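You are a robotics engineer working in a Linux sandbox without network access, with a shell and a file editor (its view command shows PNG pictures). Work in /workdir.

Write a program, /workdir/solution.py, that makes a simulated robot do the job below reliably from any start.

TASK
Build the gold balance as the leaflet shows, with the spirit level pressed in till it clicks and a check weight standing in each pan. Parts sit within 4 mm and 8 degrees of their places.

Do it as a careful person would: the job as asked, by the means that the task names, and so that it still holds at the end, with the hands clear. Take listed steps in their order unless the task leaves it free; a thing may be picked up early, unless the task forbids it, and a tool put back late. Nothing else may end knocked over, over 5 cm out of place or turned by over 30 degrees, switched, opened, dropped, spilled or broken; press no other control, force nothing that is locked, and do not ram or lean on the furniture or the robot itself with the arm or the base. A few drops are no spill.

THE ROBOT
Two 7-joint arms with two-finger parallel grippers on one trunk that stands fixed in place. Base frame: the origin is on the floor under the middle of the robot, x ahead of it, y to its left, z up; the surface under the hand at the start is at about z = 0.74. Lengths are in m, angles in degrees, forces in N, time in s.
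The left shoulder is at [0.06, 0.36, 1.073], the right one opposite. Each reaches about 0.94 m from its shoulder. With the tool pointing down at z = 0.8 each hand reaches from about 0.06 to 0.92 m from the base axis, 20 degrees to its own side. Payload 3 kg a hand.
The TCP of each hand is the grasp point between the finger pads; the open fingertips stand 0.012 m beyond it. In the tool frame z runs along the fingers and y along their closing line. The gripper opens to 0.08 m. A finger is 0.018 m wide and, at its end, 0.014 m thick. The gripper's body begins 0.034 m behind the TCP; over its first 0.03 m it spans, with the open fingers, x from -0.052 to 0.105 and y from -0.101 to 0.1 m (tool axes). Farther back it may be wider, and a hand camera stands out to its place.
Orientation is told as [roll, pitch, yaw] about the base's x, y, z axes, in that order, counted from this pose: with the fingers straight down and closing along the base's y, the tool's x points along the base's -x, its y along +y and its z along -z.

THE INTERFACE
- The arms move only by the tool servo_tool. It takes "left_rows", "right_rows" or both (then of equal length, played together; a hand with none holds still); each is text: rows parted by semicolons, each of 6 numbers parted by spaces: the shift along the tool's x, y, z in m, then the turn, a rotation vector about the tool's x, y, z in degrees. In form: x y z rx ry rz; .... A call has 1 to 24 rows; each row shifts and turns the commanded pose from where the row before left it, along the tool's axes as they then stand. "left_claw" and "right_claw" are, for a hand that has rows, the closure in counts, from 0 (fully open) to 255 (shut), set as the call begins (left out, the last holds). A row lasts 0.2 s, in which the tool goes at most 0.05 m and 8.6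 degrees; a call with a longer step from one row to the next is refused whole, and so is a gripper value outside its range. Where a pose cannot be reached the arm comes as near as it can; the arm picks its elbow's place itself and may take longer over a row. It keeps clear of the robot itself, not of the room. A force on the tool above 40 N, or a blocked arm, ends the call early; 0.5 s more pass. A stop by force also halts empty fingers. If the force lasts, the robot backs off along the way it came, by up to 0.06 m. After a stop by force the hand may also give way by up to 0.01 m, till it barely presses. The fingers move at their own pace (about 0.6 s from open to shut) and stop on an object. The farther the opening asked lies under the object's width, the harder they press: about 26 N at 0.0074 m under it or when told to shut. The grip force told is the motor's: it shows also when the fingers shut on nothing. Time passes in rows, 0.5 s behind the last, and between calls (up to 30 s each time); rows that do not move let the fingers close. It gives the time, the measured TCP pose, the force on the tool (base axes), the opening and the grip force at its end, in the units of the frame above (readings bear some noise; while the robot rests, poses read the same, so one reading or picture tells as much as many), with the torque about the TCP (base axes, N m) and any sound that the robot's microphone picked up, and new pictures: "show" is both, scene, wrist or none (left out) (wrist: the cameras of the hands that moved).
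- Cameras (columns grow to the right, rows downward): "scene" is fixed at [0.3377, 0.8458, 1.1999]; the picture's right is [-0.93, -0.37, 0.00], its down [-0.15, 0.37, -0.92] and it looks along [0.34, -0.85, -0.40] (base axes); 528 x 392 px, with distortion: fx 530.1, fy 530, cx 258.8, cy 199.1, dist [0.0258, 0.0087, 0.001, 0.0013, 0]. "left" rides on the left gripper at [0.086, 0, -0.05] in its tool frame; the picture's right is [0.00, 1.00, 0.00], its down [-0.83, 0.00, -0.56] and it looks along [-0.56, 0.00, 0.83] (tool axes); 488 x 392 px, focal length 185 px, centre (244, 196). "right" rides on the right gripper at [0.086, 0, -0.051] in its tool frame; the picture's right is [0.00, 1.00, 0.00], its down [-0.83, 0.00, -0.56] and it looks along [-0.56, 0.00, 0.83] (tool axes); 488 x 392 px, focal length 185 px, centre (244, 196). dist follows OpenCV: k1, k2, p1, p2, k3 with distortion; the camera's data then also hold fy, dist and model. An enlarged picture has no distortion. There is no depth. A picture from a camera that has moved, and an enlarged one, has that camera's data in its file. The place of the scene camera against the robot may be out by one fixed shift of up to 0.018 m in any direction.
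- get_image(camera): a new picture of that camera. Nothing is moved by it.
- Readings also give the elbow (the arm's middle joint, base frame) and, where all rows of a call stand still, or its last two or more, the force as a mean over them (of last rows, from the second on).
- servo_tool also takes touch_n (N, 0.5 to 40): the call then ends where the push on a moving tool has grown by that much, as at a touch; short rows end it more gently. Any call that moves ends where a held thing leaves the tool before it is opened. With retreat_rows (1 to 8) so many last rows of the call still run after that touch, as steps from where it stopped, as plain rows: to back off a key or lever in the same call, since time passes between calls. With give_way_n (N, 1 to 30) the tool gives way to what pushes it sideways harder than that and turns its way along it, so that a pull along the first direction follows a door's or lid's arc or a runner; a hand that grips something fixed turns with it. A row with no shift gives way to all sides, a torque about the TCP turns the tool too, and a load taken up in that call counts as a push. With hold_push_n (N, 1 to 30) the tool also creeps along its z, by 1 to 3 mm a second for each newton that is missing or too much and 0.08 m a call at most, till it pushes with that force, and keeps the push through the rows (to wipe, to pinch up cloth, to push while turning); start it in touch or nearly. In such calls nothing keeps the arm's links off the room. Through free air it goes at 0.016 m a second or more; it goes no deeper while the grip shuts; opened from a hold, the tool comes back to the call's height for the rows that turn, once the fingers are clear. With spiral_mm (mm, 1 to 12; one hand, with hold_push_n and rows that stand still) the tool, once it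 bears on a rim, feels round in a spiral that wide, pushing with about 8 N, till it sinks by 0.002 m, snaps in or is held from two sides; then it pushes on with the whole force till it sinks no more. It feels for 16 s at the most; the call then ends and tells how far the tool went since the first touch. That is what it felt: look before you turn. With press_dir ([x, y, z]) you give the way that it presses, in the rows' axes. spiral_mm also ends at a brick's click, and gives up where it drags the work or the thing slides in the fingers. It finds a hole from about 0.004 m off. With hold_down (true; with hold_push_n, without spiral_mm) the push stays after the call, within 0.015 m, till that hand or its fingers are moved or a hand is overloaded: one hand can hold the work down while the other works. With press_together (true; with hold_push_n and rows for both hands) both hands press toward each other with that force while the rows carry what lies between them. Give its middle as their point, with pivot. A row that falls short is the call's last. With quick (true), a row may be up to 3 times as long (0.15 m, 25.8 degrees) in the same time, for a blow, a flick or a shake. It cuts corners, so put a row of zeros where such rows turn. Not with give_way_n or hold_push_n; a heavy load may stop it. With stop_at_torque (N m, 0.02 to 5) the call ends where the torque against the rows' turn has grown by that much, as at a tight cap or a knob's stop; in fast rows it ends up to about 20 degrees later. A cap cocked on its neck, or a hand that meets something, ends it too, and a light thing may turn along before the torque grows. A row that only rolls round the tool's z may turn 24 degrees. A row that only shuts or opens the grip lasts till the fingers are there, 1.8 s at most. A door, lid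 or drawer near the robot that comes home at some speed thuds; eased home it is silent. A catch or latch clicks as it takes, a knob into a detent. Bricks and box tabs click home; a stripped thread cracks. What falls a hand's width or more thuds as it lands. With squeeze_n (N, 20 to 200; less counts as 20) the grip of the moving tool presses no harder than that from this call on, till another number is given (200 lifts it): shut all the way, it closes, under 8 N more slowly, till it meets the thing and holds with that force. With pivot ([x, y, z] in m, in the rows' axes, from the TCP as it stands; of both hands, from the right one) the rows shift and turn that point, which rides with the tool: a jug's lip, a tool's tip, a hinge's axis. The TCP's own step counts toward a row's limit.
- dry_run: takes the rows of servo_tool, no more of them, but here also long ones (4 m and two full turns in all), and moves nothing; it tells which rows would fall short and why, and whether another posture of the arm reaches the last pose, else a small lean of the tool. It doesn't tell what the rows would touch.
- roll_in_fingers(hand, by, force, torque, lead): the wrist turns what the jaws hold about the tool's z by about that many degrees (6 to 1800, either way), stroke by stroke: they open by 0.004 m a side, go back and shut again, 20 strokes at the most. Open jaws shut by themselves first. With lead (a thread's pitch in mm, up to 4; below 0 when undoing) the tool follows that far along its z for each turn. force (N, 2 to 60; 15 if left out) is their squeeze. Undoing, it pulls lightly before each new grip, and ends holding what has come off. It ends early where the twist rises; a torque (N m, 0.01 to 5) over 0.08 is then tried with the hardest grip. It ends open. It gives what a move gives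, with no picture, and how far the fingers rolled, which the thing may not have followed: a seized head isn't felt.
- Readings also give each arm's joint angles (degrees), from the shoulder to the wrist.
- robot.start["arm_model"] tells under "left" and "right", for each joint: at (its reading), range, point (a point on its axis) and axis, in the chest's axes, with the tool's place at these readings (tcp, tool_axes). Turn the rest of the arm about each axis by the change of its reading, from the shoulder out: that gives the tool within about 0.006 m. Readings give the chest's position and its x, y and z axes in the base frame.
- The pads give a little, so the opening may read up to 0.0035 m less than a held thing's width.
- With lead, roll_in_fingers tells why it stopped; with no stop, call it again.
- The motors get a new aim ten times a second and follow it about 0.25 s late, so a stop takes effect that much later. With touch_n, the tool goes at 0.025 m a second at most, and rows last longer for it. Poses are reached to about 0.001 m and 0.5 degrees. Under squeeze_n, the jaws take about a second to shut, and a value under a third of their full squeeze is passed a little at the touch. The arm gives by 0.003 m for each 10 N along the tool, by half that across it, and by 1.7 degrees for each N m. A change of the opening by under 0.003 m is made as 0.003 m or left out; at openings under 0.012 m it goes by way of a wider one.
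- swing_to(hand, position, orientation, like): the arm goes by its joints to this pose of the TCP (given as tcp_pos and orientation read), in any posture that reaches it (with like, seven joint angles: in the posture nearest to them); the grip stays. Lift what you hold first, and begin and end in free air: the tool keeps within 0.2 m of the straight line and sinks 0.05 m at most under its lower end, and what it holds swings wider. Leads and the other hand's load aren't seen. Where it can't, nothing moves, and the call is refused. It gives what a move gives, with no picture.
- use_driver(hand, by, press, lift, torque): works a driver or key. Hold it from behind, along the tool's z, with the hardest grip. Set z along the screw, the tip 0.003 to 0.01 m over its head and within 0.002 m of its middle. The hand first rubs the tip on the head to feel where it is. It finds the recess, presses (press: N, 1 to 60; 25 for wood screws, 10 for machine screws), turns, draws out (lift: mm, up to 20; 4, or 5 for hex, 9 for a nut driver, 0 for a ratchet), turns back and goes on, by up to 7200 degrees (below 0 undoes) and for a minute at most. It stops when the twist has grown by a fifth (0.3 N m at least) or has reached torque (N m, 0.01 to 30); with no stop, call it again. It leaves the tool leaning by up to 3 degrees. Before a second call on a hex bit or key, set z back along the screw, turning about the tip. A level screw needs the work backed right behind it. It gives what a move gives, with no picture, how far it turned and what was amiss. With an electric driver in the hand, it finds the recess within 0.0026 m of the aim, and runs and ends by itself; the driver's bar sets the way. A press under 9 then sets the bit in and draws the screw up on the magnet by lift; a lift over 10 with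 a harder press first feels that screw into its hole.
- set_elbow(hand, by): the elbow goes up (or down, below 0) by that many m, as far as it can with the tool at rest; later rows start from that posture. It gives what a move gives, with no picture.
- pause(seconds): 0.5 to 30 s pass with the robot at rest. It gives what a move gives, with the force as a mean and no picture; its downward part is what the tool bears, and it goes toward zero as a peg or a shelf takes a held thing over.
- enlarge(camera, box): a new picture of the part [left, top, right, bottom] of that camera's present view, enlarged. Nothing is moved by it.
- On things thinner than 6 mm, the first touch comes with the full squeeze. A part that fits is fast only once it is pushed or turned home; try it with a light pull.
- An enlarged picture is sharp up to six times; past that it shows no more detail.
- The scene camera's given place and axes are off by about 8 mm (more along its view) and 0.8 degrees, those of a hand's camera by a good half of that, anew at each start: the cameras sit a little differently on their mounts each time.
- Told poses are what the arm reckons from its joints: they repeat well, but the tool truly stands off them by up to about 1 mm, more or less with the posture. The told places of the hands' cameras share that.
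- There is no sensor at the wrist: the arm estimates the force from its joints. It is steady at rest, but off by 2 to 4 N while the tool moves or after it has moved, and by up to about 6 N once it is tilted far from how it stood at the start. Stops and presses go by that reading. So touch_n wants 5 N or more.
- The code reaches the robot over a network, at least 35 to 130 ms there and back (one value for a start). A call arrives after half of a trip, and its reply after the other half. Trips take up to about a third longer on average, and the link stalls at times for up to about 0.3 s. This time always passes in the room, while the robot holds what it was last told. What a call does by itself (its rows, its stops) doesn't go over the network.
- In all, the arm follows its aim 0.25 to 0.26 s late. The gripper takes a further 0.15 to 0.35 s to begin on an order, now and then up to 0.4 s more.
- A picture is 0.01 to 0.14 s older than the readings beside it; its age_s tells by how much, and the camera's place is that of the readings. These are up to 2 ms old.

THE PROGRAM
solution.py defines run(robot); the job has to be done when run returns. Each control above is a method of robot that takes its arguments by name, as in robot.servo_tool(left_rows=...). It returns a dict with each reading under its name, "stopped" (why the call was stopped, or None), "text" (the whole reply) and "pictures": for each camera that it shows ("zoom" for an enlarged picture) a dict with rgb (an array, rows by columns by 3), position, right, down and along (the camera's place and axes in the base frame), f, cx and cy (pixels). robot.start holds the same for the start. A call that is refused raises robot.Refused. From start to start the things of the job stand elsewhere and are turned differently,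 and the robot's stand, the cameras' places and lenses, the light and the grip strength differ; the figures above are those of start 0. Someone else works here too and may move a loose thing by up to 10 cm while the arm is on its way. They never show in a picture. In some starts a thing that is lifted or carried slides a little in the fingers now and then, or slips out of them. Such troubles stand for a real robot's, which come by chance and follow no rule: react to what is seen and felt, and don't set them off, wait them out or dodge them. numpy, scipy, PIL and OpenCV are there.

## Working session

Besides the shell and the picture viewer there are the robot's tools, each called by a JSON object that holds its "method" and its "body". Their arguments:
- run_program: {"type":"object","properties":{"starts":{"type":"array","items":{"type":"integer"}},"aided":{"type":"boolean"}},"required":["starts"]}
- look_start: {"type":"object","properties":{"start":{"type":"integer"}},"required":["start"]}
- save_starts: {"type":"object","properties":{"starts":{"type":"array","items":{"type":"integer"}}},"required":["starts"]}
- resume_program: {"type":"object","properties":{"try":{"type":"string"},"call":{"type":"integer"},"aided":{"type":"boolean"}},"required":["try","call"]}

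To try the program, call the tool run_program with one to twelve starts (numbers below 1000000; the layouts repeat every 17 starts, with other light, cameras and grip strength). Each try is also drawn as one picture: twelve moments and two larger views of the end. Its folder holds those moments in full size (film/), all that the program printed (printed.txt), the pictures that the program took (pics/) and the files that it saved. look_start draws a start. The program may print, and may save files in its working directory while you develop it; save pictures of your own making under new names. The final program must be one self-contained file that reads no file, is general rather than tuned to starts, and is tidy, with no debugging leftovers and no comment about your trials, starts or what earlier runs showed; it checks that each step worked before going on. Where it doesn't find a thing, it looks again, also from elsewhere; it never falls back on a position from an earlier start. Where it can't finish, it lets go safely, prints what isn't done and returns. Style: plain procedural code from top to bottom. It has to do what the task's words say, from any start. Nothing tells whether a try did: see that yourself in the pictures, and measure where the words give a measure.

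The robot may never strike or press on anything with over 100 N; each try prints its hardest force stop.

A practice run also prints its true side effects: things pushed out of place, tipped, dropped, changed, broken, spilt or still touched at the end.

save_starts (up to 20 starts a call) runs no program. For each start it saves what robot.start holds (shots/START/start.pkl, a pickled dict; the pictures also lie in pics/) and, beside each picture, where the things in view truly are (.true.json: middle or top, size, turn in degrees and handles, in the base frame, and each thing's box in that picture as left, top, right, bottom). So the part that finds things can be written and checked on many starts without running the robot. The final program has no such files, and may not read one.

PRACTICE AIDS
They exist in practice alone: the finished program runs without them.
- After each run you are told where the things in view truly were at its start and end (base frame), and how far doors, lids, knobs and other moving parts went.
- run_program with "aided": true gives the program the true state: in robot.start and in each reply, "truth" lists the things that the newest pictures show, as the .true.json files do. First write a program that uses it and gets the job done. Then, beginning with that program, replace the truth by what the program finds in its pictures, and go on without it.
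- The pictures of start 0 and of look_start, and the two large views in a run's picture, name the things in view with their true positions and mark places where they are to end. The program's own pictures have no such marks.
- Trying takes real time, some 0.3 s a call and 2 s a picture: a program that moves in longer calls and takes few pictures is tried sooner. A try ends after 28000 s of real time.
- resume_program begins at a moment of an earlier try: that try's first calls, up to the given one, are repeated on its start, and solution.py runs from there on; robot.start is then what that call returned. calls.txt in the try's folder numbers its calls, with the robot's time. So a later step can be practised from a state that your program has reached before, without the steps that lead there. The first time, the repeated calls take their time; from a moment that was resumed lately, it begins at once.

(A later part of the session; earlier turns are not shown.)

```bash
cd /workdir; cut -c1-230 runs/015_start31/log.txt
```

```text
calib left 0.77 0.00 0.77 <[-2.38 2.93 -8.9] [-0.19 0.28 0.35]> <[727.6 -87.9 772.6] [-0.01 0.00 0.10]> 9
ELBOW right [-7.3 41.7 25.5 91.3 -0.80 51.8 -5.9]
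ELBOW right [12.7 39.2 7.2 92.3 -6.0 49.1 -81.5]
calib right 0.77 0.00 0.76 <[0.41 -4.1 13.1] [-0.36 0.65 -0.05]> <[728.0 -87.6 773.1] [0.00 -0.00 0.02]> 12
found@38 pan45(533,-243,t1) pan45(651,-299,t5) bea27(553,-56,t2) poi57(653,172,t0) pil31(829,-15,t1) pos48(640,46,t0) pos43(858,191,t90) pla25(653,102,t0) col49(628,248,t1) col44(565,-182,t1) lev41(730,138,t4) car20(816,-181,t72) 
located@38 right pan pan 0.75 [650.8 -299.0 760.3] err[-0.19 0.03 -0.74] tilt 0/0
located@41 right weight weight 0.59 [716.1 -270.0 764.0] err[0.06 -0.02 -0.01] tilt 0/0
located@44 right pan pan 0.76 [533.8 -243.0 760.5] err[-0.16 -0.02 -0.54] tilt 0/0
located@47 right carrier carrier 0.54 [818.6 -231.1 752.3] err[-0.37 -0.09 -0.70] tilt 64/63
located@50 right collar collar 0.78 [565.0 -181.9 753.5] err[-0.02 0.14 -0.55] tilt 1/0
located@53 right carrier carrier 0.56 [815.2 -181.1 753.4] err[0.17 -0.08 -0.64] tilt 69/69
located@56 right weight weight 0.52 [558.1 -133.8 763.7] err[0.14 0.16 -0.33] tilt 0/0
located@59 right beam beam 0.55 [552.7 -56.0 760.4] err[-0.26 -0.05 0.38] tilt 1/0
located@62 right pillar pillar 0.77 [828.5 -15.5 782.2] err[-0.52 0.48 -0.81] tilt 0/0
located@65 left post post 0.76 [639.8 46.3 782.6] err[-0.24 0.25 -0.36] tilt 0/0
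located@68 left plate plate 0.90 [651.4 102.2 786.7] err[-0.64 0.24 -0.28] tilt 2/2
located@71 left level level 0.89 [729.7 138.2 756.3] err[-0.30 0.20 0.27] tilt 0/0
located@74 left pointer pointer 0.78 [652.6 172.2 776.9] err[-0.35 0.16 -0.14] tilt 0/0
located@77 left post post 0.70 [857.9 190.6 748.0] err[-0.13 0.60 -1.05] tilt 90/90
ELBOW left [30.1 24.6 -18.9 121.0 13.3 36.3 51.0]
located@80 left collar collar 0.84 [627.8 248.0 753.2] err[-0.22 0.03 -0.76] tilt 0/0
plan weight right STOP [583 -88 749] t0 1.30 w18 grip [0 0 18] lean0 tw-12 -> lean0 tw40 
pregrasp@83 weight 0.78 [0.12 -0.22 -0.08]
grasped 17.1 18.0 [-0.22 -0.14 0.23]
inhand@84 [0.72 0.65 0.63] [0.26 0.11 -0.07 0.59] prior err[0.57 0.55 0.21] tilt 0/0 fit err[0.37 0.35 0.28] tilt 1/0
  call {'touch_n': 6} | row 3 (right hand): touch
lowered [0.33 0.07 -0.07] [2.10 0.90 -0.40]
located@85 right weight weight 0.67 [583.5 -87.5 764.1] err[-0.45 0.51 0.11] tilt 0/0
plan level left final 4.9 w16 grip [-1 1 19] lean15 tw102 -> lean15 tw125 
pregrasp@88 level 0.77 [0.23 0.10 0.03]
  call {'touch_n': 8} | row 2 (left hand): touch
located@89 left level level 0.89 [729.5 138.2 756.5] err[-0.48 0.18 0.49] tilt 0/0
plan level left final 9.5 w16 grip [1 -2 23] lean40 tw79 -> lean40 tw103 
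pregrasp@92 level 0.81 [0.19 -0.45 0.01]
grasped 14.6 16.0 [-0.30 -0.50 0.31]
inhand@93 [0.79 0.73 0.69] [0.02 0.05 0.12 0.07] prior err[0.20 -0.30 0.49] tilt 0/1 fit err[0.11 -0.37 0.42] tilt 0/1
parent base 0.85 [0.18 -0.21 0.00]
  call {'touch_n': 6} | row 3 (left hand): touch
lowered [0.27 -0.06 0.16] [1.80 -0.10 4.0]
located@94 left level level 0.96 [694.9 -87.8 775.9] err[-0.15 0.17 -0.09] tilt 0/0
off seat spirit level [0.08 -0.04 0.26] 0.35
  call {'touch_n': 20} | heard: snap / row 1 (right hand): touch
located@97 left level level 0.97 [694.8 -87.8 774.6] err[-0.17 0.22 -0.37] tilt 0/0
off seat spirit level [0.06 0.00 -1.02] 0.45
STEP spirit level 520.7
plan pillar right final 4.5 w18 grip [0 0 70] lean15 tw1 -> lean15 tw158 
pregrasp@100 pillar 0.86 [0.36 -0.10 0.02]
grasped 17.9 18.0 [-0.31 -0.46 0.01]
inhand@101 [0.85 0.78 0.72] [-0.61 -0.26 -0.27 -0.75] prior err[0.98 0.21 -0.89] tilt 0/0 fit err[0.47 0.47 -0.47] tilt 1/0
parent base 0.85 [0.21 -0.13 -0.01]
  call {'touch_n': 6} | row 2 (right hand): touch
lowered [-0.05 0.09 11.8] [2.70 0.10 -3.0]
  call {'hold_push_n': 9, 'spiral_mm': 4} | the right tool went since the first touch: [0.0025, -0.0034, -0.0003]
SPIRAL [2.65 -3.3 -0.44] [4.3 10.6 2.90]
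located@102 right pillar pillar 0.77 [733.8 -88.4 799.8] err[-0.16 -0.41 -1.24] tilt 0/0
off seat pillar [0.12 -0.60 -1.18] 0.13
STEP pillar 581.4
plan post right final 0.51 w18 grip [0 0 44] lean5 tw28 -> lean5 tw16 
pregrasp@105 post 0.73 [0.06 -0.17 -0.05]
grasped 17.6 18.0 [0.36 0.31 0.13]
inhand@106 [0.80 0.74 0.68] [-0.27 0.02 0.18 -0.63] prior err[-0.69 0.18 0.49] tilt 0/0 fit err[-0.50 0.40 0.33] tilt 1/0
parent base 0.85 [0.14 -0.33 0.00]
  call {'touch_n': 6} | row 3 (right hand): touch
lowered [0.33 -0.40 0.08] [1.70 1.80 0.30]
located@107 right post post 0.85 [727.8 3.4 792.0] err[-0.18 0.39 -0.98] tilt 0/0
off seat left post [0.13 -0.82 -0.33] 0.08
STEP left post 620.8
plan post left STOP [583 66 758] t90 2.66 w18 grip [-7 0 40] lean10 tw14 -> lean10 tw-57 
pregrasp@110 post 0.74 [0.18 -0.05 -0.11]
grasped 17.4 18.0 [-0.72 0.97 -0.04]
  call {} | heard: thud / row 11 (left hand): the held thing left the tool
DROPPED 0.00 <[689.3 132.8 849.9] [37.1 87.3 -35.2]>
located@111 left post post 0.72 [745.2 134.8 757.7] err[0.22 -0.20 -0.26] tilt 90/90
NO PLAN post <[712.6 127.4 757.6] [-10.1 89.4 10.1]>
located@114 left post post 0.72 [745.1 135.0 757.7] err[0.10 -0.03 -0.28] tilt 90/90
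NO PLAN post <[712.4 127.5 757.6] [-10.1 89.5 10.1]>
located@117 left post post 0.73 [745.0 134.8 757.6] err[0.01 -0.18 -0.38] tilt 90/90
NO PLAN post <[712.4 127.4 757.5] [-10.1 89.4 10.1]>
located@120 left post post 0.74 [745.0 134.7 757.9] err[0.01 -0.25 -0.13] tilt 90/90
END 741.8 real 1130.4 cpu 244.9
```

```bash
cd /workdir && cut -c1-230 runs/015_start29/log.txt | tail -n +18; echo ------; tail -32 runs/015_start21/log.txt | cut -c1-230
```

```text
located@74 left collar collar 0.81 [547.6 245.4 753.9] err[-0.44 -0.63 -0.06] tilt 1/0
located@77 left post post 0.82 [633.5 301.5 782.8] err[-0.50 -0.53 -0.20] tilt 0/0
ELBOW left [33.4 24.6 -27.5 121.3 18.0 38.0 47.8]
located@80 left level level 0.83 [804.5 319.6 756.7] err[-0.49 -0.43 0.74] tilt 0/0
plan carrier right STOP [550 49 752] t80 8.6 w7 grip [-11 0 15] lean10 tw20 -> lean30 tw5 
pregrasp@83 carrier 0.71 [-0.07 0.18 -0.03]
grasped 5.5 7.0 [0.10 -0.21 1.05]
inhand@84 [0.78 0.72 0.67] [-0.19 -0.03 -0.30 -0.91] prior err[-1.03 -0.90 -0.67] tilt 80/80 fit err[-1.00 -0.91 -0.31] tilt 79/80
  call {'touch_n': 6} | row 3 (right hand): touch
lowered [0.86 0.86 -0.46] [-0.30 0.40 1.30]
located@85 right carrier carrier 0.56 [568.5 66.9 756.2] err[-0.53 -1.11 0.18] tilt 80/80
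plan level left final 0.97 w16 grip [0 0 17] lean0 tw-2 -> lean0 tw10 
pregrasp@88 level 0.72 [-0.03 -0.06 0.05]
grasped 14.8 16.0 [0.85 -0.43 0.83]
inhand@89 [0.75 0.69 0.64] [-0.07 -0.77 -0.40 -0.08] prior err[-0.52 0.73 0.39] tilt 0/1 fit err[-0.76 -0.01 0.79] tilt 0/1
parent base 0.79 [-0.10 -0.05 0.00]
  call {'touch_n': 6} | heard: snap / row 3 (left hand): touch
lowered [-0.04 0.05 -1.16] [0.60 0.60 -1.40]
located@90 left level level 0.95 [694.4 -38.5 775.0] err[-0.56 -0.47 -0.05] tilt 0/0
off seat spirit level [0.09 -0.07 -1.00] 0.35
ELBOW right [22.6 -35.4 -21.0 145.9 -12.9 68.2 10.1]
  call {'touch_n': 20} | row 1 (right hand): touch
  call {'touch_n': 27} | row 1 (right hand): touch
located@93 left level level 0.95 [694.3 -38.3 775.3] err[-0.68 -0.31 0.26] tilt 0/0
off seat spirit level [-0.06 0.08 -0.69] 0.29
  call {'touch_n': 20} | row 1 (right hand): touch
  call {'touch_n': 27} | row 1 (right hand): touch
located@96 left level level 0.94 [694.5 -38.4 775.2] err[-0.54 -0.43 0.23] tilt 0/0
off seat spirit level [0.11 -0.05 -0.72] 0.46
  call {'touch_n': 20} | row 1 (right hand): touch
  call {'touch_n': 27} | row 1 (right hand): touch
ELBOW left [13.8 -34.3 -21.5 145.2 -12.9 67.6 0.90]
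located@99 left level level 0.95 [694.5 -38.4 775.0] err[-0.47 -0.41 0.00] tilt 0/0
off seat spirit level [0.17 -0.01 -0.94] 0.19
  call {'touch_n': 20} | row 1 (right hand): touch
  call {'touch_n': 27} | row 1 (right hand): touch
ELBOW left [12.1 -33.7 -19.9 145.0 -11.8 67.6 0.00]
located@102 left level level 0.94 [694.5 -38.3 775.1] err[-0.48 -0.31 0.11] tilt 1/0
off seat spirit level [0.17 0.11 -0.84] 0.66
  call {'touch_n': 20} | row 1 (right hand): touch
  call {'touch_n': 27} | row 1 (right hand): touch
ELBOW left [11.3 -33.7 -19.2 145.1 -11.4 67.8 -0.40]
located@105 left level level 0.95 [694.6 -38.2 775.0] err[-0.44 -0.21 0.05] tilt 0/0
off seat spirit level [0.19 0.18 -0.90] 0.26
  call {'touch_n': 20} | row 1 (right hand): touch
  call {'touch_n': 27} | row 1 (right hand): touch
ELBOW left [8.0 -33.2 -16.1 145.0 -9.5 67.6 -1.60]
located@108 left level level 0.94 [694.6 -38.5 775.0] err[-0.40 -0.46 0.02] tilt 0/0
off seat spirit level [0.23 -0.07 -0.93] 0.11
  call {'touch_n': 20} | row 1 (right hand): touch
  call {'touch_n': 27} | row 1 (right hand): touch
ELBOW left [-2.10 -32.3 -7.5 145.4 -4.2 66.7 -6.7]
located@111 left level level 0.91 [694.7 -38.4 775.0] err[-0.27 -0.40 0.00] tilt 1/0
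off seat spirit level [0.39 -0.02 -0.94] 0.52
  call {'touch_n': 20} | row 1 (right hand): touch
  call {'touch_n': 27} | row 1 (right hand): touch
located@114 left level level 0.95 [694.7 -38.2 775.1] err[-0.33 -0.21 0.12] tilt 0/0
off seat spirit level [0.33 0.19 -0.83] 0.43
ELBOW left [49.0 53.6 -24.9 71.9 23.3 59.3 49.2]
  call {'touch_n': 20} | row 1 (right hand): touch
  call {'touch_n': 27} | row 1 (right hand): touch
ELBOW left [12.5 -34.0 -20.3 144.9 -12.2 68.0 0.30]
located@117 left level level 0.96 [694.6 -38.2 775.1] err[-0.38 -0.21 0.14] tilt 0/0
off seat spirit level [0.28 0.18 -0.81] 0.36
  call {'touch_n': 20} | row 1 (right hand): touch
  call {'touch_n': 27} | row 1 (right hand): touch
ELBOW left [11.2 -33.9 -19.2 145.2 -11.5 67.5 -0.10]
located@120 left level level 0.94 [694.8 -38.2 775.2] err[-0.22 -0.22 0.19] tilt 0/0
off seat spirit level [0.41 0.16 -0.76] 0.18
  call {'touch_n': 20} | row 1 (right hand): touch
  call {'touch_n': 27} | row 1 (right hand): touch
ELBOW left [10.9 -33.9 -19.0 145.2 -11.4 67.5 -0.50]
located@123 left level level 0.95 [694.7 -38.2 775.3] err[-0.35 -0.19 0.33] tilt 0/0
off seat spirit level [0.29 0.19 -0.62] 0.32
  call {'touch_n': 20} | row 1 (right hand): touch
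  call {'touch_n': 27} | row 1 (right hand): touch
ELBOW left [6.9 -33.2 -15.5 145.3 -9.3 67.2 -2.50]
located@126 left level level 0.97 [694.8 -38.3 775.1] err[-0.23 -0.28 0.11] tilt 0/0
off seat spirit level [0.40 0.11 -0.84] 0.04
  call {'touch_n': 20} | row 1 (right hand): touch
  call {'touch_n': 27} | row 1 (right hand): touch
ELBOW left [14.3 -34.6 -21.7 145.1 -13.6 68.1 1.40]
located@129 left level level 0.93 [694.7 -38.2 775.3] err[-0.31 -0.16 0.30] tilt 0/0
off seat spirit level [0.34 0.22 -0.65] 0.25
  call {'touch_n': 20} | row 1 (right hand): touch
  call {'touch_n': 27} | row 1 (right hand): touch
ELBOW left [13.5 -33.9 -21.2 144.9 -12.6 67.8 0.30]
located@132 left level level 0.93 [694.9 -38.2 775.1] err[-0.15 -0.15 0.14] tilt 1/0
off seat spirit level [0.50 0.27 -0.81] 0.71
  call {'touch_n': 20} | row 1 (right hand): touch
  call {'touch_n': 27} | row 1 (right hand): touch
ELBOW left [12.0 -34.0 -20.0 145.2 -12.0 67.5 0.00]
located@135 left level level 0.94 [694.9 -38.1 775.1] err[-0.08 -1.13 0.07] tilt 0/0
END 974.3 real 1329.0 cpu 204.1
------
parent beam 0.64 [0.12 -0.34 0.02]
lowered [0.78 -0.61 -1.78] [-2.10 0.10 5.2]
located@123 left collar collar 0.58 [678.4 16.3 846.3] err[-0.55 0.32 0.29] tilt 0/0
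off seat right collar [0.31 0.49 0.06] 0.47
STEP right collar 676.1
plan pointer left final 2.73 w3 grip [0 0 31] lean0 tw-2 -> lean0 tw26 
pregrasp@126 pointer 0.81 [-0.00 -0.17 -0.01]
grasped 2.40 3.4 [-0.55 0.39 -0.49]
inhand@127 [0.74 0.69 0.64] [0.18 -0.02 0.17 0.90] prior err[-0.16 -0.19 0.82] tilt 0/0 fit err[-0.34 -0.21 0.65] tilt 1/0
parent beam 0.78 [0.25 -0.21 0.01]
  call {'touch_n': 6} | row 3 (left hand): touch
lowered [-0.32 -0.45 0.03] [-1.80 -0.50 1.10]
located@128 left pointer pointer 0.75 [678.0 61.6 858.3] err[-0.00 -0.43 0.31] tilt 0/0
off seat pointer [0.30 -0.32 0.10] 0.24
STEP pointer 710.1
plan carrier right final 9.8 w18 grip [-7 0 44] lean24 tw-45 -> lean55 tw117 short6
pregrasp@131 carrier 0.69 [0.16 0.48 0.01]
grasped 16.7 18.0 [0.83 -0.48 0.66]
inhand@132 [0.81 0.73 0.67] [-0.41 -0.10 -0.58 0.08] prior err[1.16 -0.88 1.43] tilt 0/1 fit err[0.54 -0.52 1.42] tilt 0/1
parent beam 0.78 [0.19 0.05 0.00]
lowered [0.25 -0.03 5.6] [1.90 0.00 0.90]
ELBOW right [26.7 52.4 20.4 66.1 -18.8 56.6 -51.7]
located@133 right carrier carrier 0.65 [676.6 154.8 831.3] err[-0.37 0.75 0.31] tilt 1/1
off seat left carrier [0.27 0.92 -0.88] 0.67
STEP left carrier 755.6
NO PLAN carrier <[864.7 12.1 750.1] [67.3 78.9 -59.4]>
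located@136 right carrier carrier 0.42 [868.7 -12.2 747.0] err[139.7 168.8 -9.0] tilt 100/80
NO PLAN carrier <[863.7 11.9 751.3] [67.0 82.3 -56.3]>
located@139 right carrier carrier 0.42 [870.1 -10.4 745.8] err[141.1 170.6 -10.2] tilt 103/80
NO PLAN carrier <[863.4 13.0 751.6] [65.6 87.0 -51.9]>
located@142 right carrier carrier 0.41 [872.1 -13.0 744.4] err[143.1 168.0 -11.6] tilt 101/80
END 809.8 real 1235.5 cpu 232.6
```

```bash
cd /workdir && for d in runs/01[1-5]_*; do n=$(grep -c DROPPED $d/log.txt 2>/dev/null); echo "== $d drops $n"; grep -B6 -A2 DROPPED $d/log.txt 2>/dev/null | grep -E "^plan|DROPPED|^located|NO PLAN|^found" | grep -B1 -A1 DROPPED | cut -c1-150; done; python -c "import mujoco" ; python -c "import pybullet"; pip list 2>/dev/null | head -40
```

```text
== runs/011_start1 drops 0
== runs/011_start14 drops 0
== runs/011_start15 drops 0
== runs/011_start16 drops 0
== runs/011_start3 drops 1
plan collar left STOP [504 -53 749] t0 1.65 w15 grip [0 0 15] lean1 tw-14 -> lean0 tw-2 
DROPPED 0.00
found@234 col32(523,-46,t1)
== runs/011_start6 drops 2
plan pillar left final 0.89 w18 grip [1 0 53] lean0 tw133 -> lean0 tw29 
DROPPED 0.00
found@131 pil23(677,174,t1)
--
plan weight right STOP [533 -63 748] t0 8.2 w18 grip [-8 0 23] lean50 tw155 -> lean40 tw-55 
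DROPPED 0.00
found@239 wei16(444,-74,t32)
== runs/011_start7 drops 0
== runs/012_start14 drops 0
== runs/013_start0 drops 2
plan post left final 1.45 w18 grip [0 0 53] lean10 tw72 -> lean10 tw-12 
DROPPED 0.00 <[592.1 346.5 858.2] [1.74 0.96 179.1]>
located@102 left post post 0.77 [587.2 369.8 782.5] err[0.25 -0.23 -0.49] tilt 0/0
--
plan weight right STOP [583 -33 749] t0 0.32 w18 grip [0 0 18] lean4 tw-8 -> lean5 tw-32 
DROPPED 0.00 <[569.4 -99.9 794.0] [0.69 0.13 -134.7]>
located@161 right weight weight 0.04 [569.0 -99.9 765.2] err[16.0 75.1 1.18] tilt 1/0
== runs/013_start1 drops 0
== runs/013_start14 drops 0
== runs/013_start16 drops 2
plan carrier right STOP [618 -51 752] t80 7.8 w10 grip [-17 1 39] lean11 tw-8 -> lean11 tw-32 
DROPPED 0.00 <[617.9 -50.2 788.5] [-62.1 61.5 73.8]>
located@132 right carrier carrier 0.63 [602.1 -50.0 755.9] err[0.08 1.02 -0.09] tilt 79/79
--
plan weight left final 2.39 w18 grip [0 0 26] lean0 tw48 -> lean0 tw-7 
DROPPED 0.00 <[717.3 30.5 889.1] [0.19 0.33 -123.5]>
located@161 left weight weight 0.52 [702.9 1.80 762.7] err[-0.12 0.80 -1.33] tilt 0/0
== runs/013_start2 drops 4
plan carrier right final 10.1 w18 grip [-2 1 48] lean35 tw-35 -> lean35 tw32 short3
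DROPPED 0.00 <[875.1 -140.7 868.6] [-0.00 -0.01 2.60]>
located@137 right carrier carrier 0.61 [882.1 -146.5 747.4] err[0.11 0.48 0.41] tilt 80/79
--
plan pan right final 0.90 w58 grip [0 0 21] lean10 tw7 -> lean10 tw-2 
DROPPED 0.00 <[747.9 -272.9 871.2] [0.37 0.23 -143.1]>
located@166 right pan pan 0.75 [748.2 -278.6 760.2] err[0.23 -0.62 -0.82] tilt 0/0
--
plan weight left final 1.24 w18 grip [0 0 27] lean1 tw-3 -> lean0 tw-7 
DROPPED 0.00 <[673.3 88.6 889.5] [0.49 0.05 -141.1]>
located@180 left weight weight 0.02 [672.0 89.0 765.1] err[41.0 -73.0 7.1] tilt 4/90
--
plan weight left STOP [604 78 751] t16 5.0 w18 grip [-8 0 17] lean40 tw-75 -> lean34 tw73 
DROPPED 0.00 <[630.3 173.0 819.0] [70.4 64.0 -64.5]>
located@211 left weight weight 0.54 [630.2 159.6 757.6] err[0.25 -0.43 -0.36] tilt 90/90
== runs/013_start7 drops 0
== runs/014_start10 drops 2
plan post left STOP [533 38 750] t0 0.35 w18 grip [0 0 37] lean5 tw9 -> lean5 tw-33 
DROPPED 0.00 <[520.9 183.1 835.9] [-0.94 -0.26 107.3]>
located@107 left post pillar 0.17 [516.9 210.3 787.4] err[-167.1 248.3 -13.6] tilt 13/0
--
plan pointer right STOP [534 115 753] t70 1.34 w12 grip [-9 0 13] lean4 tw2 -> lean15 tw-0 
DROPPED 0.00 <[533.6 114.6 767.2] [79.6 33.1 -114.7]>
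located@173 right pointer pointer 0.72 [492.9 80.8 755.4] err[-0.15 0.76 0.43] tilt 90/90
== runs/014_start11 drops 0
== runs/014_start4 drops 0
== runs/014_start5 drops 0
== runs/014_start8 drops 1
plan collar right final 15.0 w15 grip [2 -1 19] lean45 tw130 -> lean45 tw-67 
DROPPED 0.00 <[505.1 95.8 910.0] [28.4 -69.6 109.7]>
located@126 right collar collar 0.03 [506.3 91.2 754.2] err[111.3 -141.8 9.2] tilt 94/180
== runs/014_start9 drops 1
DROPPED 0.00 <[547.5 -91.8 771.7] [-69.3 68.9 69.7]>
== runs/015_start20 drops 3
plan plate right final 1.02 w3 grip [0 1 58] lean2 tw46 -> lean0 tw63 
DROPPED 0.00 <[616.3 124.4 856.7] [-0.22 -1.40 -0.29]>
located@112 right plate plate 0.24 [616.2 129.4 790.0] err[-20.8 -29.6 24.0] tilt 7/92
plan weight left final 1.25 w18 grip [0 0 26] lean0 tw10 -> lean0 tw4 
DROPPED 0.00 <[510.6 -89.1 867.0] [-0.26 0.08 144.7]>
located@191 left weight weight 0.42 [515.8 -88.2 764.1] err[4.8 -4.2 0.08] tilt 28/0
--
plan weight right STOP [518 23 749] t0 1.06 w18 grip [-1 1 20] lean23 tw80 -> lean5 tw5 
DROPPED 0.00 <[536.7 -0.04 797.5] [-29.6 8.6 128.2]>
located@236 right weight weight 0.53 [534.2 8.4 762.5] err[0.24 0.36 -1.55] tilt 1/0
== runs/015_start21 drops 0
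== runs/015_start25 drops 1
plan pan right final 0.72 w58 grip [0 0 21] lean4 tw7 -> lean5 tw-10 
DROPPED 0.00 <[573.1 -365.0 899.9] [1.19 -0.05 -153.0]>
located@142 right pan pan 0.45 [616.5 -406.3 761.5] err[-5.5 -0.33 0.55] tilt 10/0
== runs/015_start27 drops 0
== runs/015_start29 drops 0
== runs/015_start31 drops 1
plan post left STOP [583 66 758] t90 2.66 w18 grip [-7 0 40] lean10 tw14 -> lean10 tw-57 
DROPPED 0.00 <[689.3 132.8 849.9] [37.1 87.3 -35.2]>
located@111 left post post 0.72 [745.2 134.8 757.7] err[0.22 -0.20 -0.26] tilt 90/90Traceback (most recent call last):
  File "<string>", line 1, in <module>
    import pybullet
ModuleNotFoundError: No module named 'pybullet'
```

```bash
cd /workdir && grep -n -E "found|carrier" runs/015_start21/log.txt | cut -c1-400 | head -20; cat dev/t18.py
```

```text
5:found@38 pan45(614,-293,t3) pan38(495,11,t5) bea27(562,62,t1) poi59(602,322,t0) pil37(729,271,t0) pos42(512,179,t0) pos33(776,355,t2) pla35(602,252,t0) col50(496,338,t8) col42(503,427,t7) lev31(684,419,t10) car19(741,-236,t81) car10(862,-13,t61) wei20(544,-182,t2) wei20(512,-101,t3)
7:located@41 right carrier carrier 0.61 [741.0 -235.6 756.2] err[-0.05 -0.64 0.17] tilt 79/80
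10:located@50 right carrier carrier 0.39 [868.6 -12.4 747.0] err[136.6 175.6 -9.0] tilt 97/80
114:plan carrier right final 9.8 w18 grip [-7 0 44] lean24 tw-45 -> lean55 tw117 short6
115:pregrasp@131 carrier 0.69 [0.16 0.48 0.01]
121:located@133 right carrier carrier 0.65 [676.6 154.8 831.3] err[-0.37 0.75 0.31] tilt 1/1
122:off seat left carrier [0.27 0.92 -0.88] 0.67
123:STEP left carrier 755.6
124:NO PLAN carrier <[864.7 12.1 750.1] [67.3 78.9 -59.4]>
125:located@136 right carrier carrier 0.42 [868.7 -12.2 747.0] err[139.7 168.8 -9.0] tilt 100/80
126:NO PLAN carrier <[863.7 11.9 751.3] [67.0 82.3 -56.3]>
127:located@139 right carrier carrier 0.42 [870.1 -10.4 745.8] err[141.1 170.6 -10.2] tilt 103/80
128:NO PLAN carrier <[863.4 13.0 751.6] [65.6 87.0 -51.9]>
129:located@142 right carrier carrier 0.41 [872.1 -13.0 744.4] err[143.1 168.0 -11.6] tilt 101/80
exec(open('/workdir/dev/load.py').read())
run=sys.argv[1]; D=load_dev(run); ims=[]
for n in map(int,sys.argv[2:]):
    last=next(i for i in range(n,n+4) if 'located' in D['views'][i]); guess,kind,where,merit,ns=D['views'][last]['located']
    for i in ns: ims.append(draw(V(D,i),[(kind,where)]))
    print(kind,_f(where),merit,[V(D,i)['rgb'].shape for i in ns])
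im=np.vstack([np.hstack([cv2.resize(x,(520,418)) for x in (ims[i:i+3]+[ims[0]*0]*3)[:3]]) for i in range(0,len(ims),3)])
cv2.imwrite('/tmp/v.png',im[...,::-1])
```

```bash
cd /workdir && python -c "import mujoco; print(mujoco.__version__)"; python dev/t18.py 015_start21 50 41
```

```text
3.10.0
carrier <[864.7 12.1 750.1] [62.3 84.8 -65.2]> 0.3930390395959058 [(392, 488, 3), (392, 488, 3), (392, 488, 3)]
carrier <[761.5 -249.1 751.4] [-97.1 42.2 126.4]> 0.612211349675563 [(392, 488, 3), (392, 488, 3), (392, 488, 3)]
```

View /tmp/v.png

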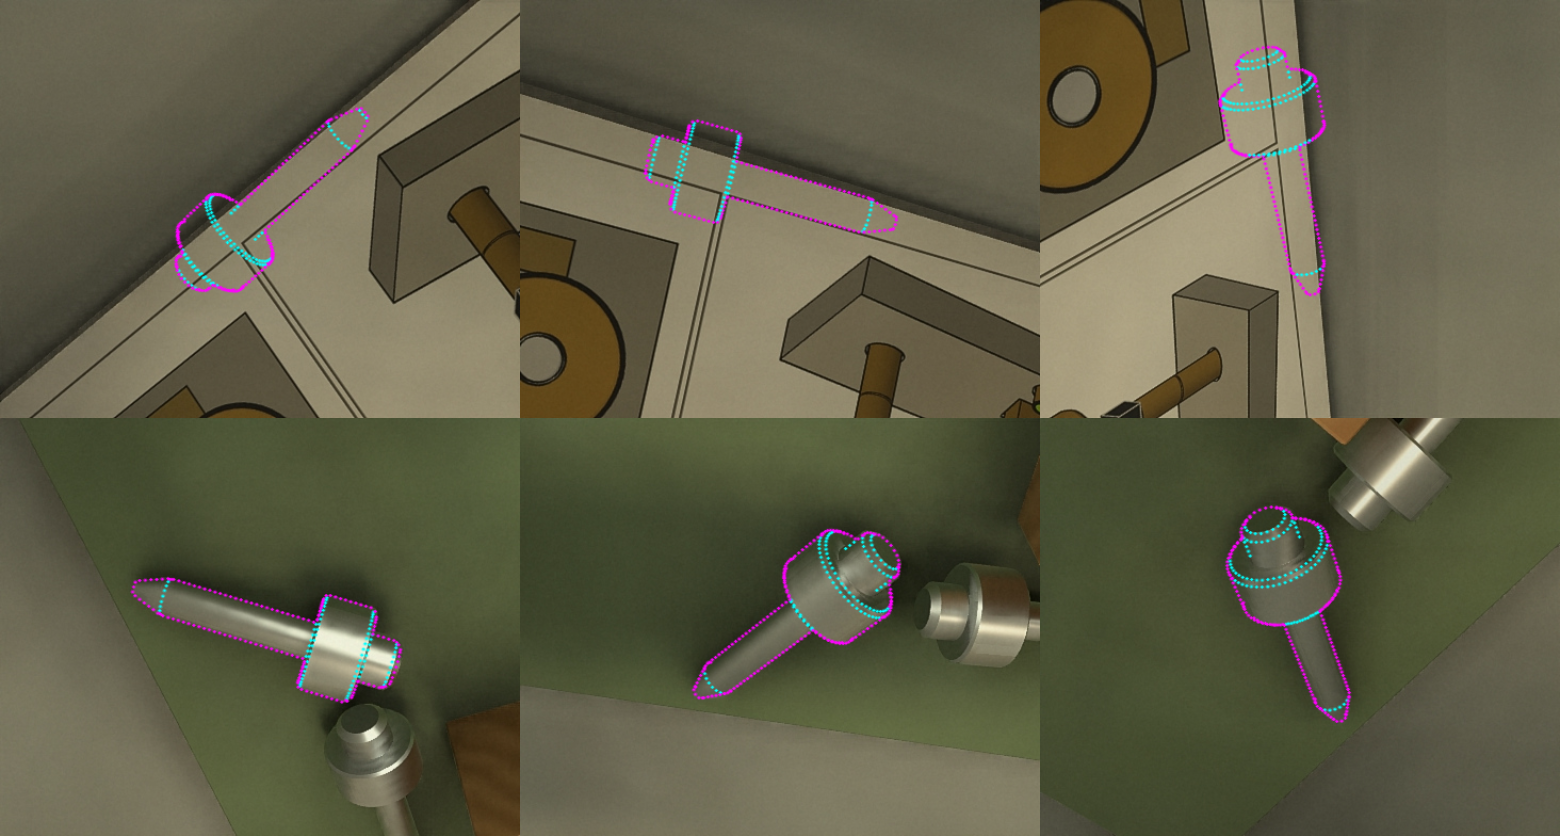

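```bash
cd /workdir && cat > dev/merits.py <<'EOF'
import glob,re,collections,numpy as np
G=collections.defaultdict(list);B=collections.defaultdict(list)
for f in sorted(glob.glob('/workdir/runs/01[3-9]_*/log.txt')+glob.glob('/workdir/runs/02*/log.txt')):
    for l in open(f):
        m=re.match(r'located@(\d+) \w+ (\w+) (\w+) (\S+) \[(.*?)\] err\[(.*?)\] tilt (\d+)/(\d+)',l)
        if not m: continue
        e=np.linalg.norm([float(x) for x in m[6].split()]); k=m[3]; q=float(m[4]); dt=min(abs(int(m[7])-int(m[8])),abs(180-int(m[7])-int(m[8])) if k=='collar' else 99)
        if e<2.8 and dt<6: G[k].append(q)
        elif q>0.3: B[k].append('%s@%s q%.2f e%.0f dt%d'%(f.split('/')[-2][1:].replace('_start','/'),m[1],q,e,dt))
for k in G: print(k,len(G[k]),np.percentile(G[k],[0,2,10,50]).round(2),B[k][:12])
EOF
python dev/merits.py
```

```text
weight 68 [0.45 0.47 0.48 0.55] ['15/20@191 q0.42 e6 dt28', '15/20@195 q0.43 e6 dt29', '15/20@199 q0.42 e5 dt29', '15/20@204 q0.43 e5 dt28', '15/20@208 q0.44 e5 dt29', '15/20@212 q0.44 e6 dt26', '15/20@216 q0.44 e6 dt26', '15/20@220 q0.44 e7 dt26', '15/20@224 q0.44 e5 dt27', '15/20@228 q0.44 e5 dt29', '15/20@232 q0.43 e6 dt28']
carrier 78 [0.49 0.49 0.56 0.6 ] ['15/21@50 q0.39 e223 dt17', '15/21@136 q0.42 e219 dt20', '15/21@139 q0.42 e222 dt23', '15/21@142 q0.41 e221 dt21']
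pan 62 [0.67 0.69 0.7  0.74] ['15/25@142 q0.45 e6 dt10']
pillar 38 [0.63 0.64 0.68 0.74] []
collar 69 [0.56 0.56 0.58 0.7 ] []
plate 38 [0.68 0.69 0.72 0.86] ['13/14@142 q0.41 e3 dt2', '13/14@169 q0.49 e112 dt83', '13/14@172 q0.57 e115 dt86', '13/14@175 q0.56 e115 dt86', '13/14@178 q0.57 e114 dt86']
beam 33 [0.45 0.46 0.51 0.57] []
post 82 [0.56 0.61 0.64 0.82] []
pointer 49 [0.65 0.67 0.72 0.75] []
level 75 [0.72 0.76 0.81 0.92] []
```

```bash
cd /workdir && sed -n '/located@191/,/located@240/p' runs/015_start20/log.txt | cut -c1-170 | head -70; sed -n '/located@142/,+12p' runs/015_start25/log.txt | cut -c1-170;  python dev/t18.py 015_start20 191 195; cp /tmp/v.png /tmp/v1.png; python dev/t18.py 015_start25 142
```

```text
located@191 left weight weight 0.42 [515.8 -88.2 764.1] err[4.8 -4.2 0.08] tilt 28/0
ELBOW left [30.7 33.0 15.0 107.7 -12.5 40.9 -51.9]
plan weight right final 2.45 w18 grip [-2 2 26] lean28 tw58 -> lean0 tw11 
pregrasp@194 weight 0.29 [-0.24 0.57 0.04]
located@195 left weight weight 0.43 [515.0 -88.4 765.0] err[4.0 -4.4 1.00] tilt 29/0
plan weight right final 2.31 w18 grip [-1 2 27] lean29 tw30 -> lean0 tw11 
pregrasp@198 weight 0.33 [-0.18 0.40 0.00]
  call {'touch_n': 8} | row 2 (right hand): touch
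ELBOW left [7.4 -33.4 -15.8 145.3 -9.5 67.2 -2.30]
located@199 left weight weight 0.42 [515.8 -88.3 765.0] err[3.8 -3.3 0.97] tilt 29/0
plan weight left STOP [533 -7 749] t0 1.10 w18 grip [-1 0 18] lean9 tw-4 -> lean20 tw-30 
pregrasp@202 weight 0.43 [0.03 0.08 -0.04]
grasped 17.1 18.0 [0.04 -0.21 -0.71]
inhand@203 [0.51 0.46 0.38] [0.29 0.44 0.67 -0.45] prior err[1.78 -5.0 -2.58] tilt 0/29 fit err[1.99 -4.4 -3.1] tilt 1/29
  call {'touch_n': 6} | row 3 (left hand): touch
lowered [0.74 -0.90 -0.36] [0.10 0.80 4.3]
located@204 left weight weight 0.43 [532.2 1.69 765.2] err[4.2 -2.31 1.22] tilt 28/0
plan weight right final 2.25 w18 grip [-1 2 26] lean28 tw34 -> lean0 tw11 
pregrasp@207 weight 0.35 [-0.12 0.06 -0.01]
ELBOW left [12.5 -34.1 -20.7 145.3 -12.0 67.6 -0.10]
located@208 left weight weight 0.44 [532.4 1.32 765.3] err[4.4 -2.68 1.26] tilt 29/0
  posture left [42 -46 -44 144 -32 75 17] elbow [-0.04 0.53 1.33]
plan weight right final 2.30 w18 grip [-1 2 26] lean29 tw32 -> lean0 tw11 
pregrasp@211 weight 0.36 [0.10 0.03 -0.02]
  call {'touch_n': 8} | row 2 (right hand): touch
ELBOW left [8.1 -33.1 -16.6 145.3 -9.9 67.1 -2.00]
located@212 left weight weight 0.44 [533.4 0.87 764.0] err[5.4 -3.1 0.01] tilt 26/0
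  posture left [38 -43 -41 144 -28 74 14] elbow [-0.04 0.51 1.35]
plan weight right final 2.17 w18 grip [-1 -2 27] lean26 tw-12 -> lean0 tw11 
pregrasp@215 weight 0.36 [-0.06 -0.19 -0.03]
  call {'touch_n': 8} | row 2 (right hand): touch
ELBOW left [6.5 -33.0 -15.1 145.2 -9.0 67.3 -2.60]
located@216 left weight weight 0.44 [533.4 0.37 763.8] err[5.4 -3.6 -0.23] tilt 26/0
plan weight right STOP [518 23 749] t0 1.00 w18 grip [-1 1 21] lean22 tw79 -> lean5 tw5 
pregrasp@219 weight 0.30 [-0.55 0.30 0.02]
ELBOW left [-5.9 -31.7 -4.1 145.2 -2.40 66.7 -8.1]
located@220 left weight weight 0.44 [533.6 0.59 763.9] err[5.6 -3.4 -0.15] tilt 26/0
plan weight right final 2.20 w18 grip [0 0 26] lean26 tw12 -> lean0 tw11 
pregrasp@223 weight 0.36 [-0.01 0.81 0.04]
  call {'touch_n': 8} | row 2 (right hand): touch
ELBOW left [1.80 -32.2 -11.2 145.2 -6.3 66.7 -5.0]
located@224 left weight weight 0.44 [533.7 0.32 764.1] err[4.7 -2.68 0.08] tilt 27/0
plan weight right final 2.25 w18 grip [-2 2 26] lean27 tw56 -> lean0 tw11 
pregrasp@227 weight 0.29 [-0.20 0.99 0.05]
ELBOW left [2.40 -32.6 -11.7 145.4 -6.8 66.6 -4.5]
located@228 left weight weight 0.44 [532.8 0.48 765.4] err[3.8 -2.52 1.38] tilt 29/0
plan weight right final 2.36 w18 grip [-2 2 26] lean29 tw54 -> lean0 tw11 
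pregrasp@231 weight 0.32 [-0.33 0.19 0.00]
  call {'touch_n': 8} | row 2 (right hand): touch
ELBOW left [6.7 -32.9 -15.4 145.1 -9.0 67.4 -2.50]
located@232 left weight weight 0.43 [534.1 0.69 764.5] err[5.1 -3.3 0.52] tilt 28/0
  posture left [37 -43 -40 144 -27 73 13] elbow [-0.04 0.50 1.35]
plan weight right STOP [518 23 749] t0 1.06 w18 grip [-1 1 20] lean23 tw80 -> lean5 tw5 
pregrasp@235 weight 0.33 [-0.67 0.70 0.03]
grasped 17.1 18.0 [-0.35 -0.35 -0.10]
  call {} | row 4 (right hand): the held thing left the tool
DROPPED 0.00 <[536.7 -0.04 797.5] [-29.6 8.6 128.2]>
located@236 right weight weight 0.53 [534.2 8.4 762.5] err[0.24 0.36 -1.55] tilt 1/0
ELBOW left [2.00 -32.5 -11.2 145.3 -6.5 66.9 -5.1]
plan weight left final 1.23 w18 grip [0 0 26] lean1 tw4 -> lean0 tw4 
pregrasp@239 weight 0.64 [1.51 -0.45 0.09]
grasped 16.8 18.0 [-0.91 0.55 -0.14]
inhand@240 [0.75 0.69 0.63] [-0.41 0.64 -0.17 0.59] prior err[1.60 -1.02 -1.95] tilt 0/1 fit err[2.22 -0.59 -1.77] tilt 1/1
parent pan 0.76 [0.72 -0.14 0.03]
  call {'touch_n': 6} | row 3 (left hand): touch
lowered [0.17 -0.29 -0.85] [-1.30 -0.50 0.00]
located@241 left weight weight 0.67 [678.3 55.4 876.8] err[0.30 0.39 0.82] tilt 2/1
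off seat left weight [-1.06 0.01 1.06] 1.91
STEP left weight 1546.8
plan weight right final 1.70 w18 grip [0 0 27] lean4 tw-4 -> lean5 tw2 
located@142 right pan pan 0.45 [616.5 -406.3 761.5] err[-5.5 -0.33 0.55] tilt 10/0
plan pan right final 0.76 w58 grip [0 0 21] lean6 tw6 -> lean5 tw-10 
pregrasp@145 pan 0.36 [-0.06 0.13 -0.04]
located@146 right pan pan 0.71 [621.9 -406.2 760.1] err[-0.06 -0.21 -0.88] tilt 0/0
plan pan right final 0.67 w58 grip [0 0 22] lean0 tw-10 -> lean0 tw-10 
pregrasp@149 pan 0.79 [-0.04 0.08 -0.04]
grasped 55.6 58.0 [-0.46 0.18 -0.04]
inhand@150 [0.73 0.66 0.60] [0.11 0.07 -0.26 -0.33] prior err[-0.41 0.24 -1.22] tilt 0/0 fit err[-0.54 0.25 -0.96] tilt 1/0
parent carrier 0.74 [0.36 -0.26 0.00]
  call {'touch_n': 6} | row 3 (right hand): touch
lowered [0.68 0.63 -0.22] [0.40 0.60 0.10]
located@151 right pan pan 0.76 [628.0 4.8 861.2] err[-0.96 -0.19 -0.82] tilt 0/1
off seat left pan [1.19 0.56 -0.48] 0.07
weight <[520.8 -93.5 750.4] [-22.3 -16.6 13.8]> 0.4150147007791002 [(392, 488, 3), (392, 488, 3), (392, 488, 3)]
weight <[519.8 -94.3 751.5] [-32.5 17.1 129.7]> 0.42624246356232054 [(392, 488, 3), (392, 488, 3), (392, 488, 3)]
pan <[614.7 -407.1 750.2] [-8.4 6.0 -60.9]> 0.4530819368481717 [(392, 488, 3), (392, 488, 3), (392, 488, 3)]
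```

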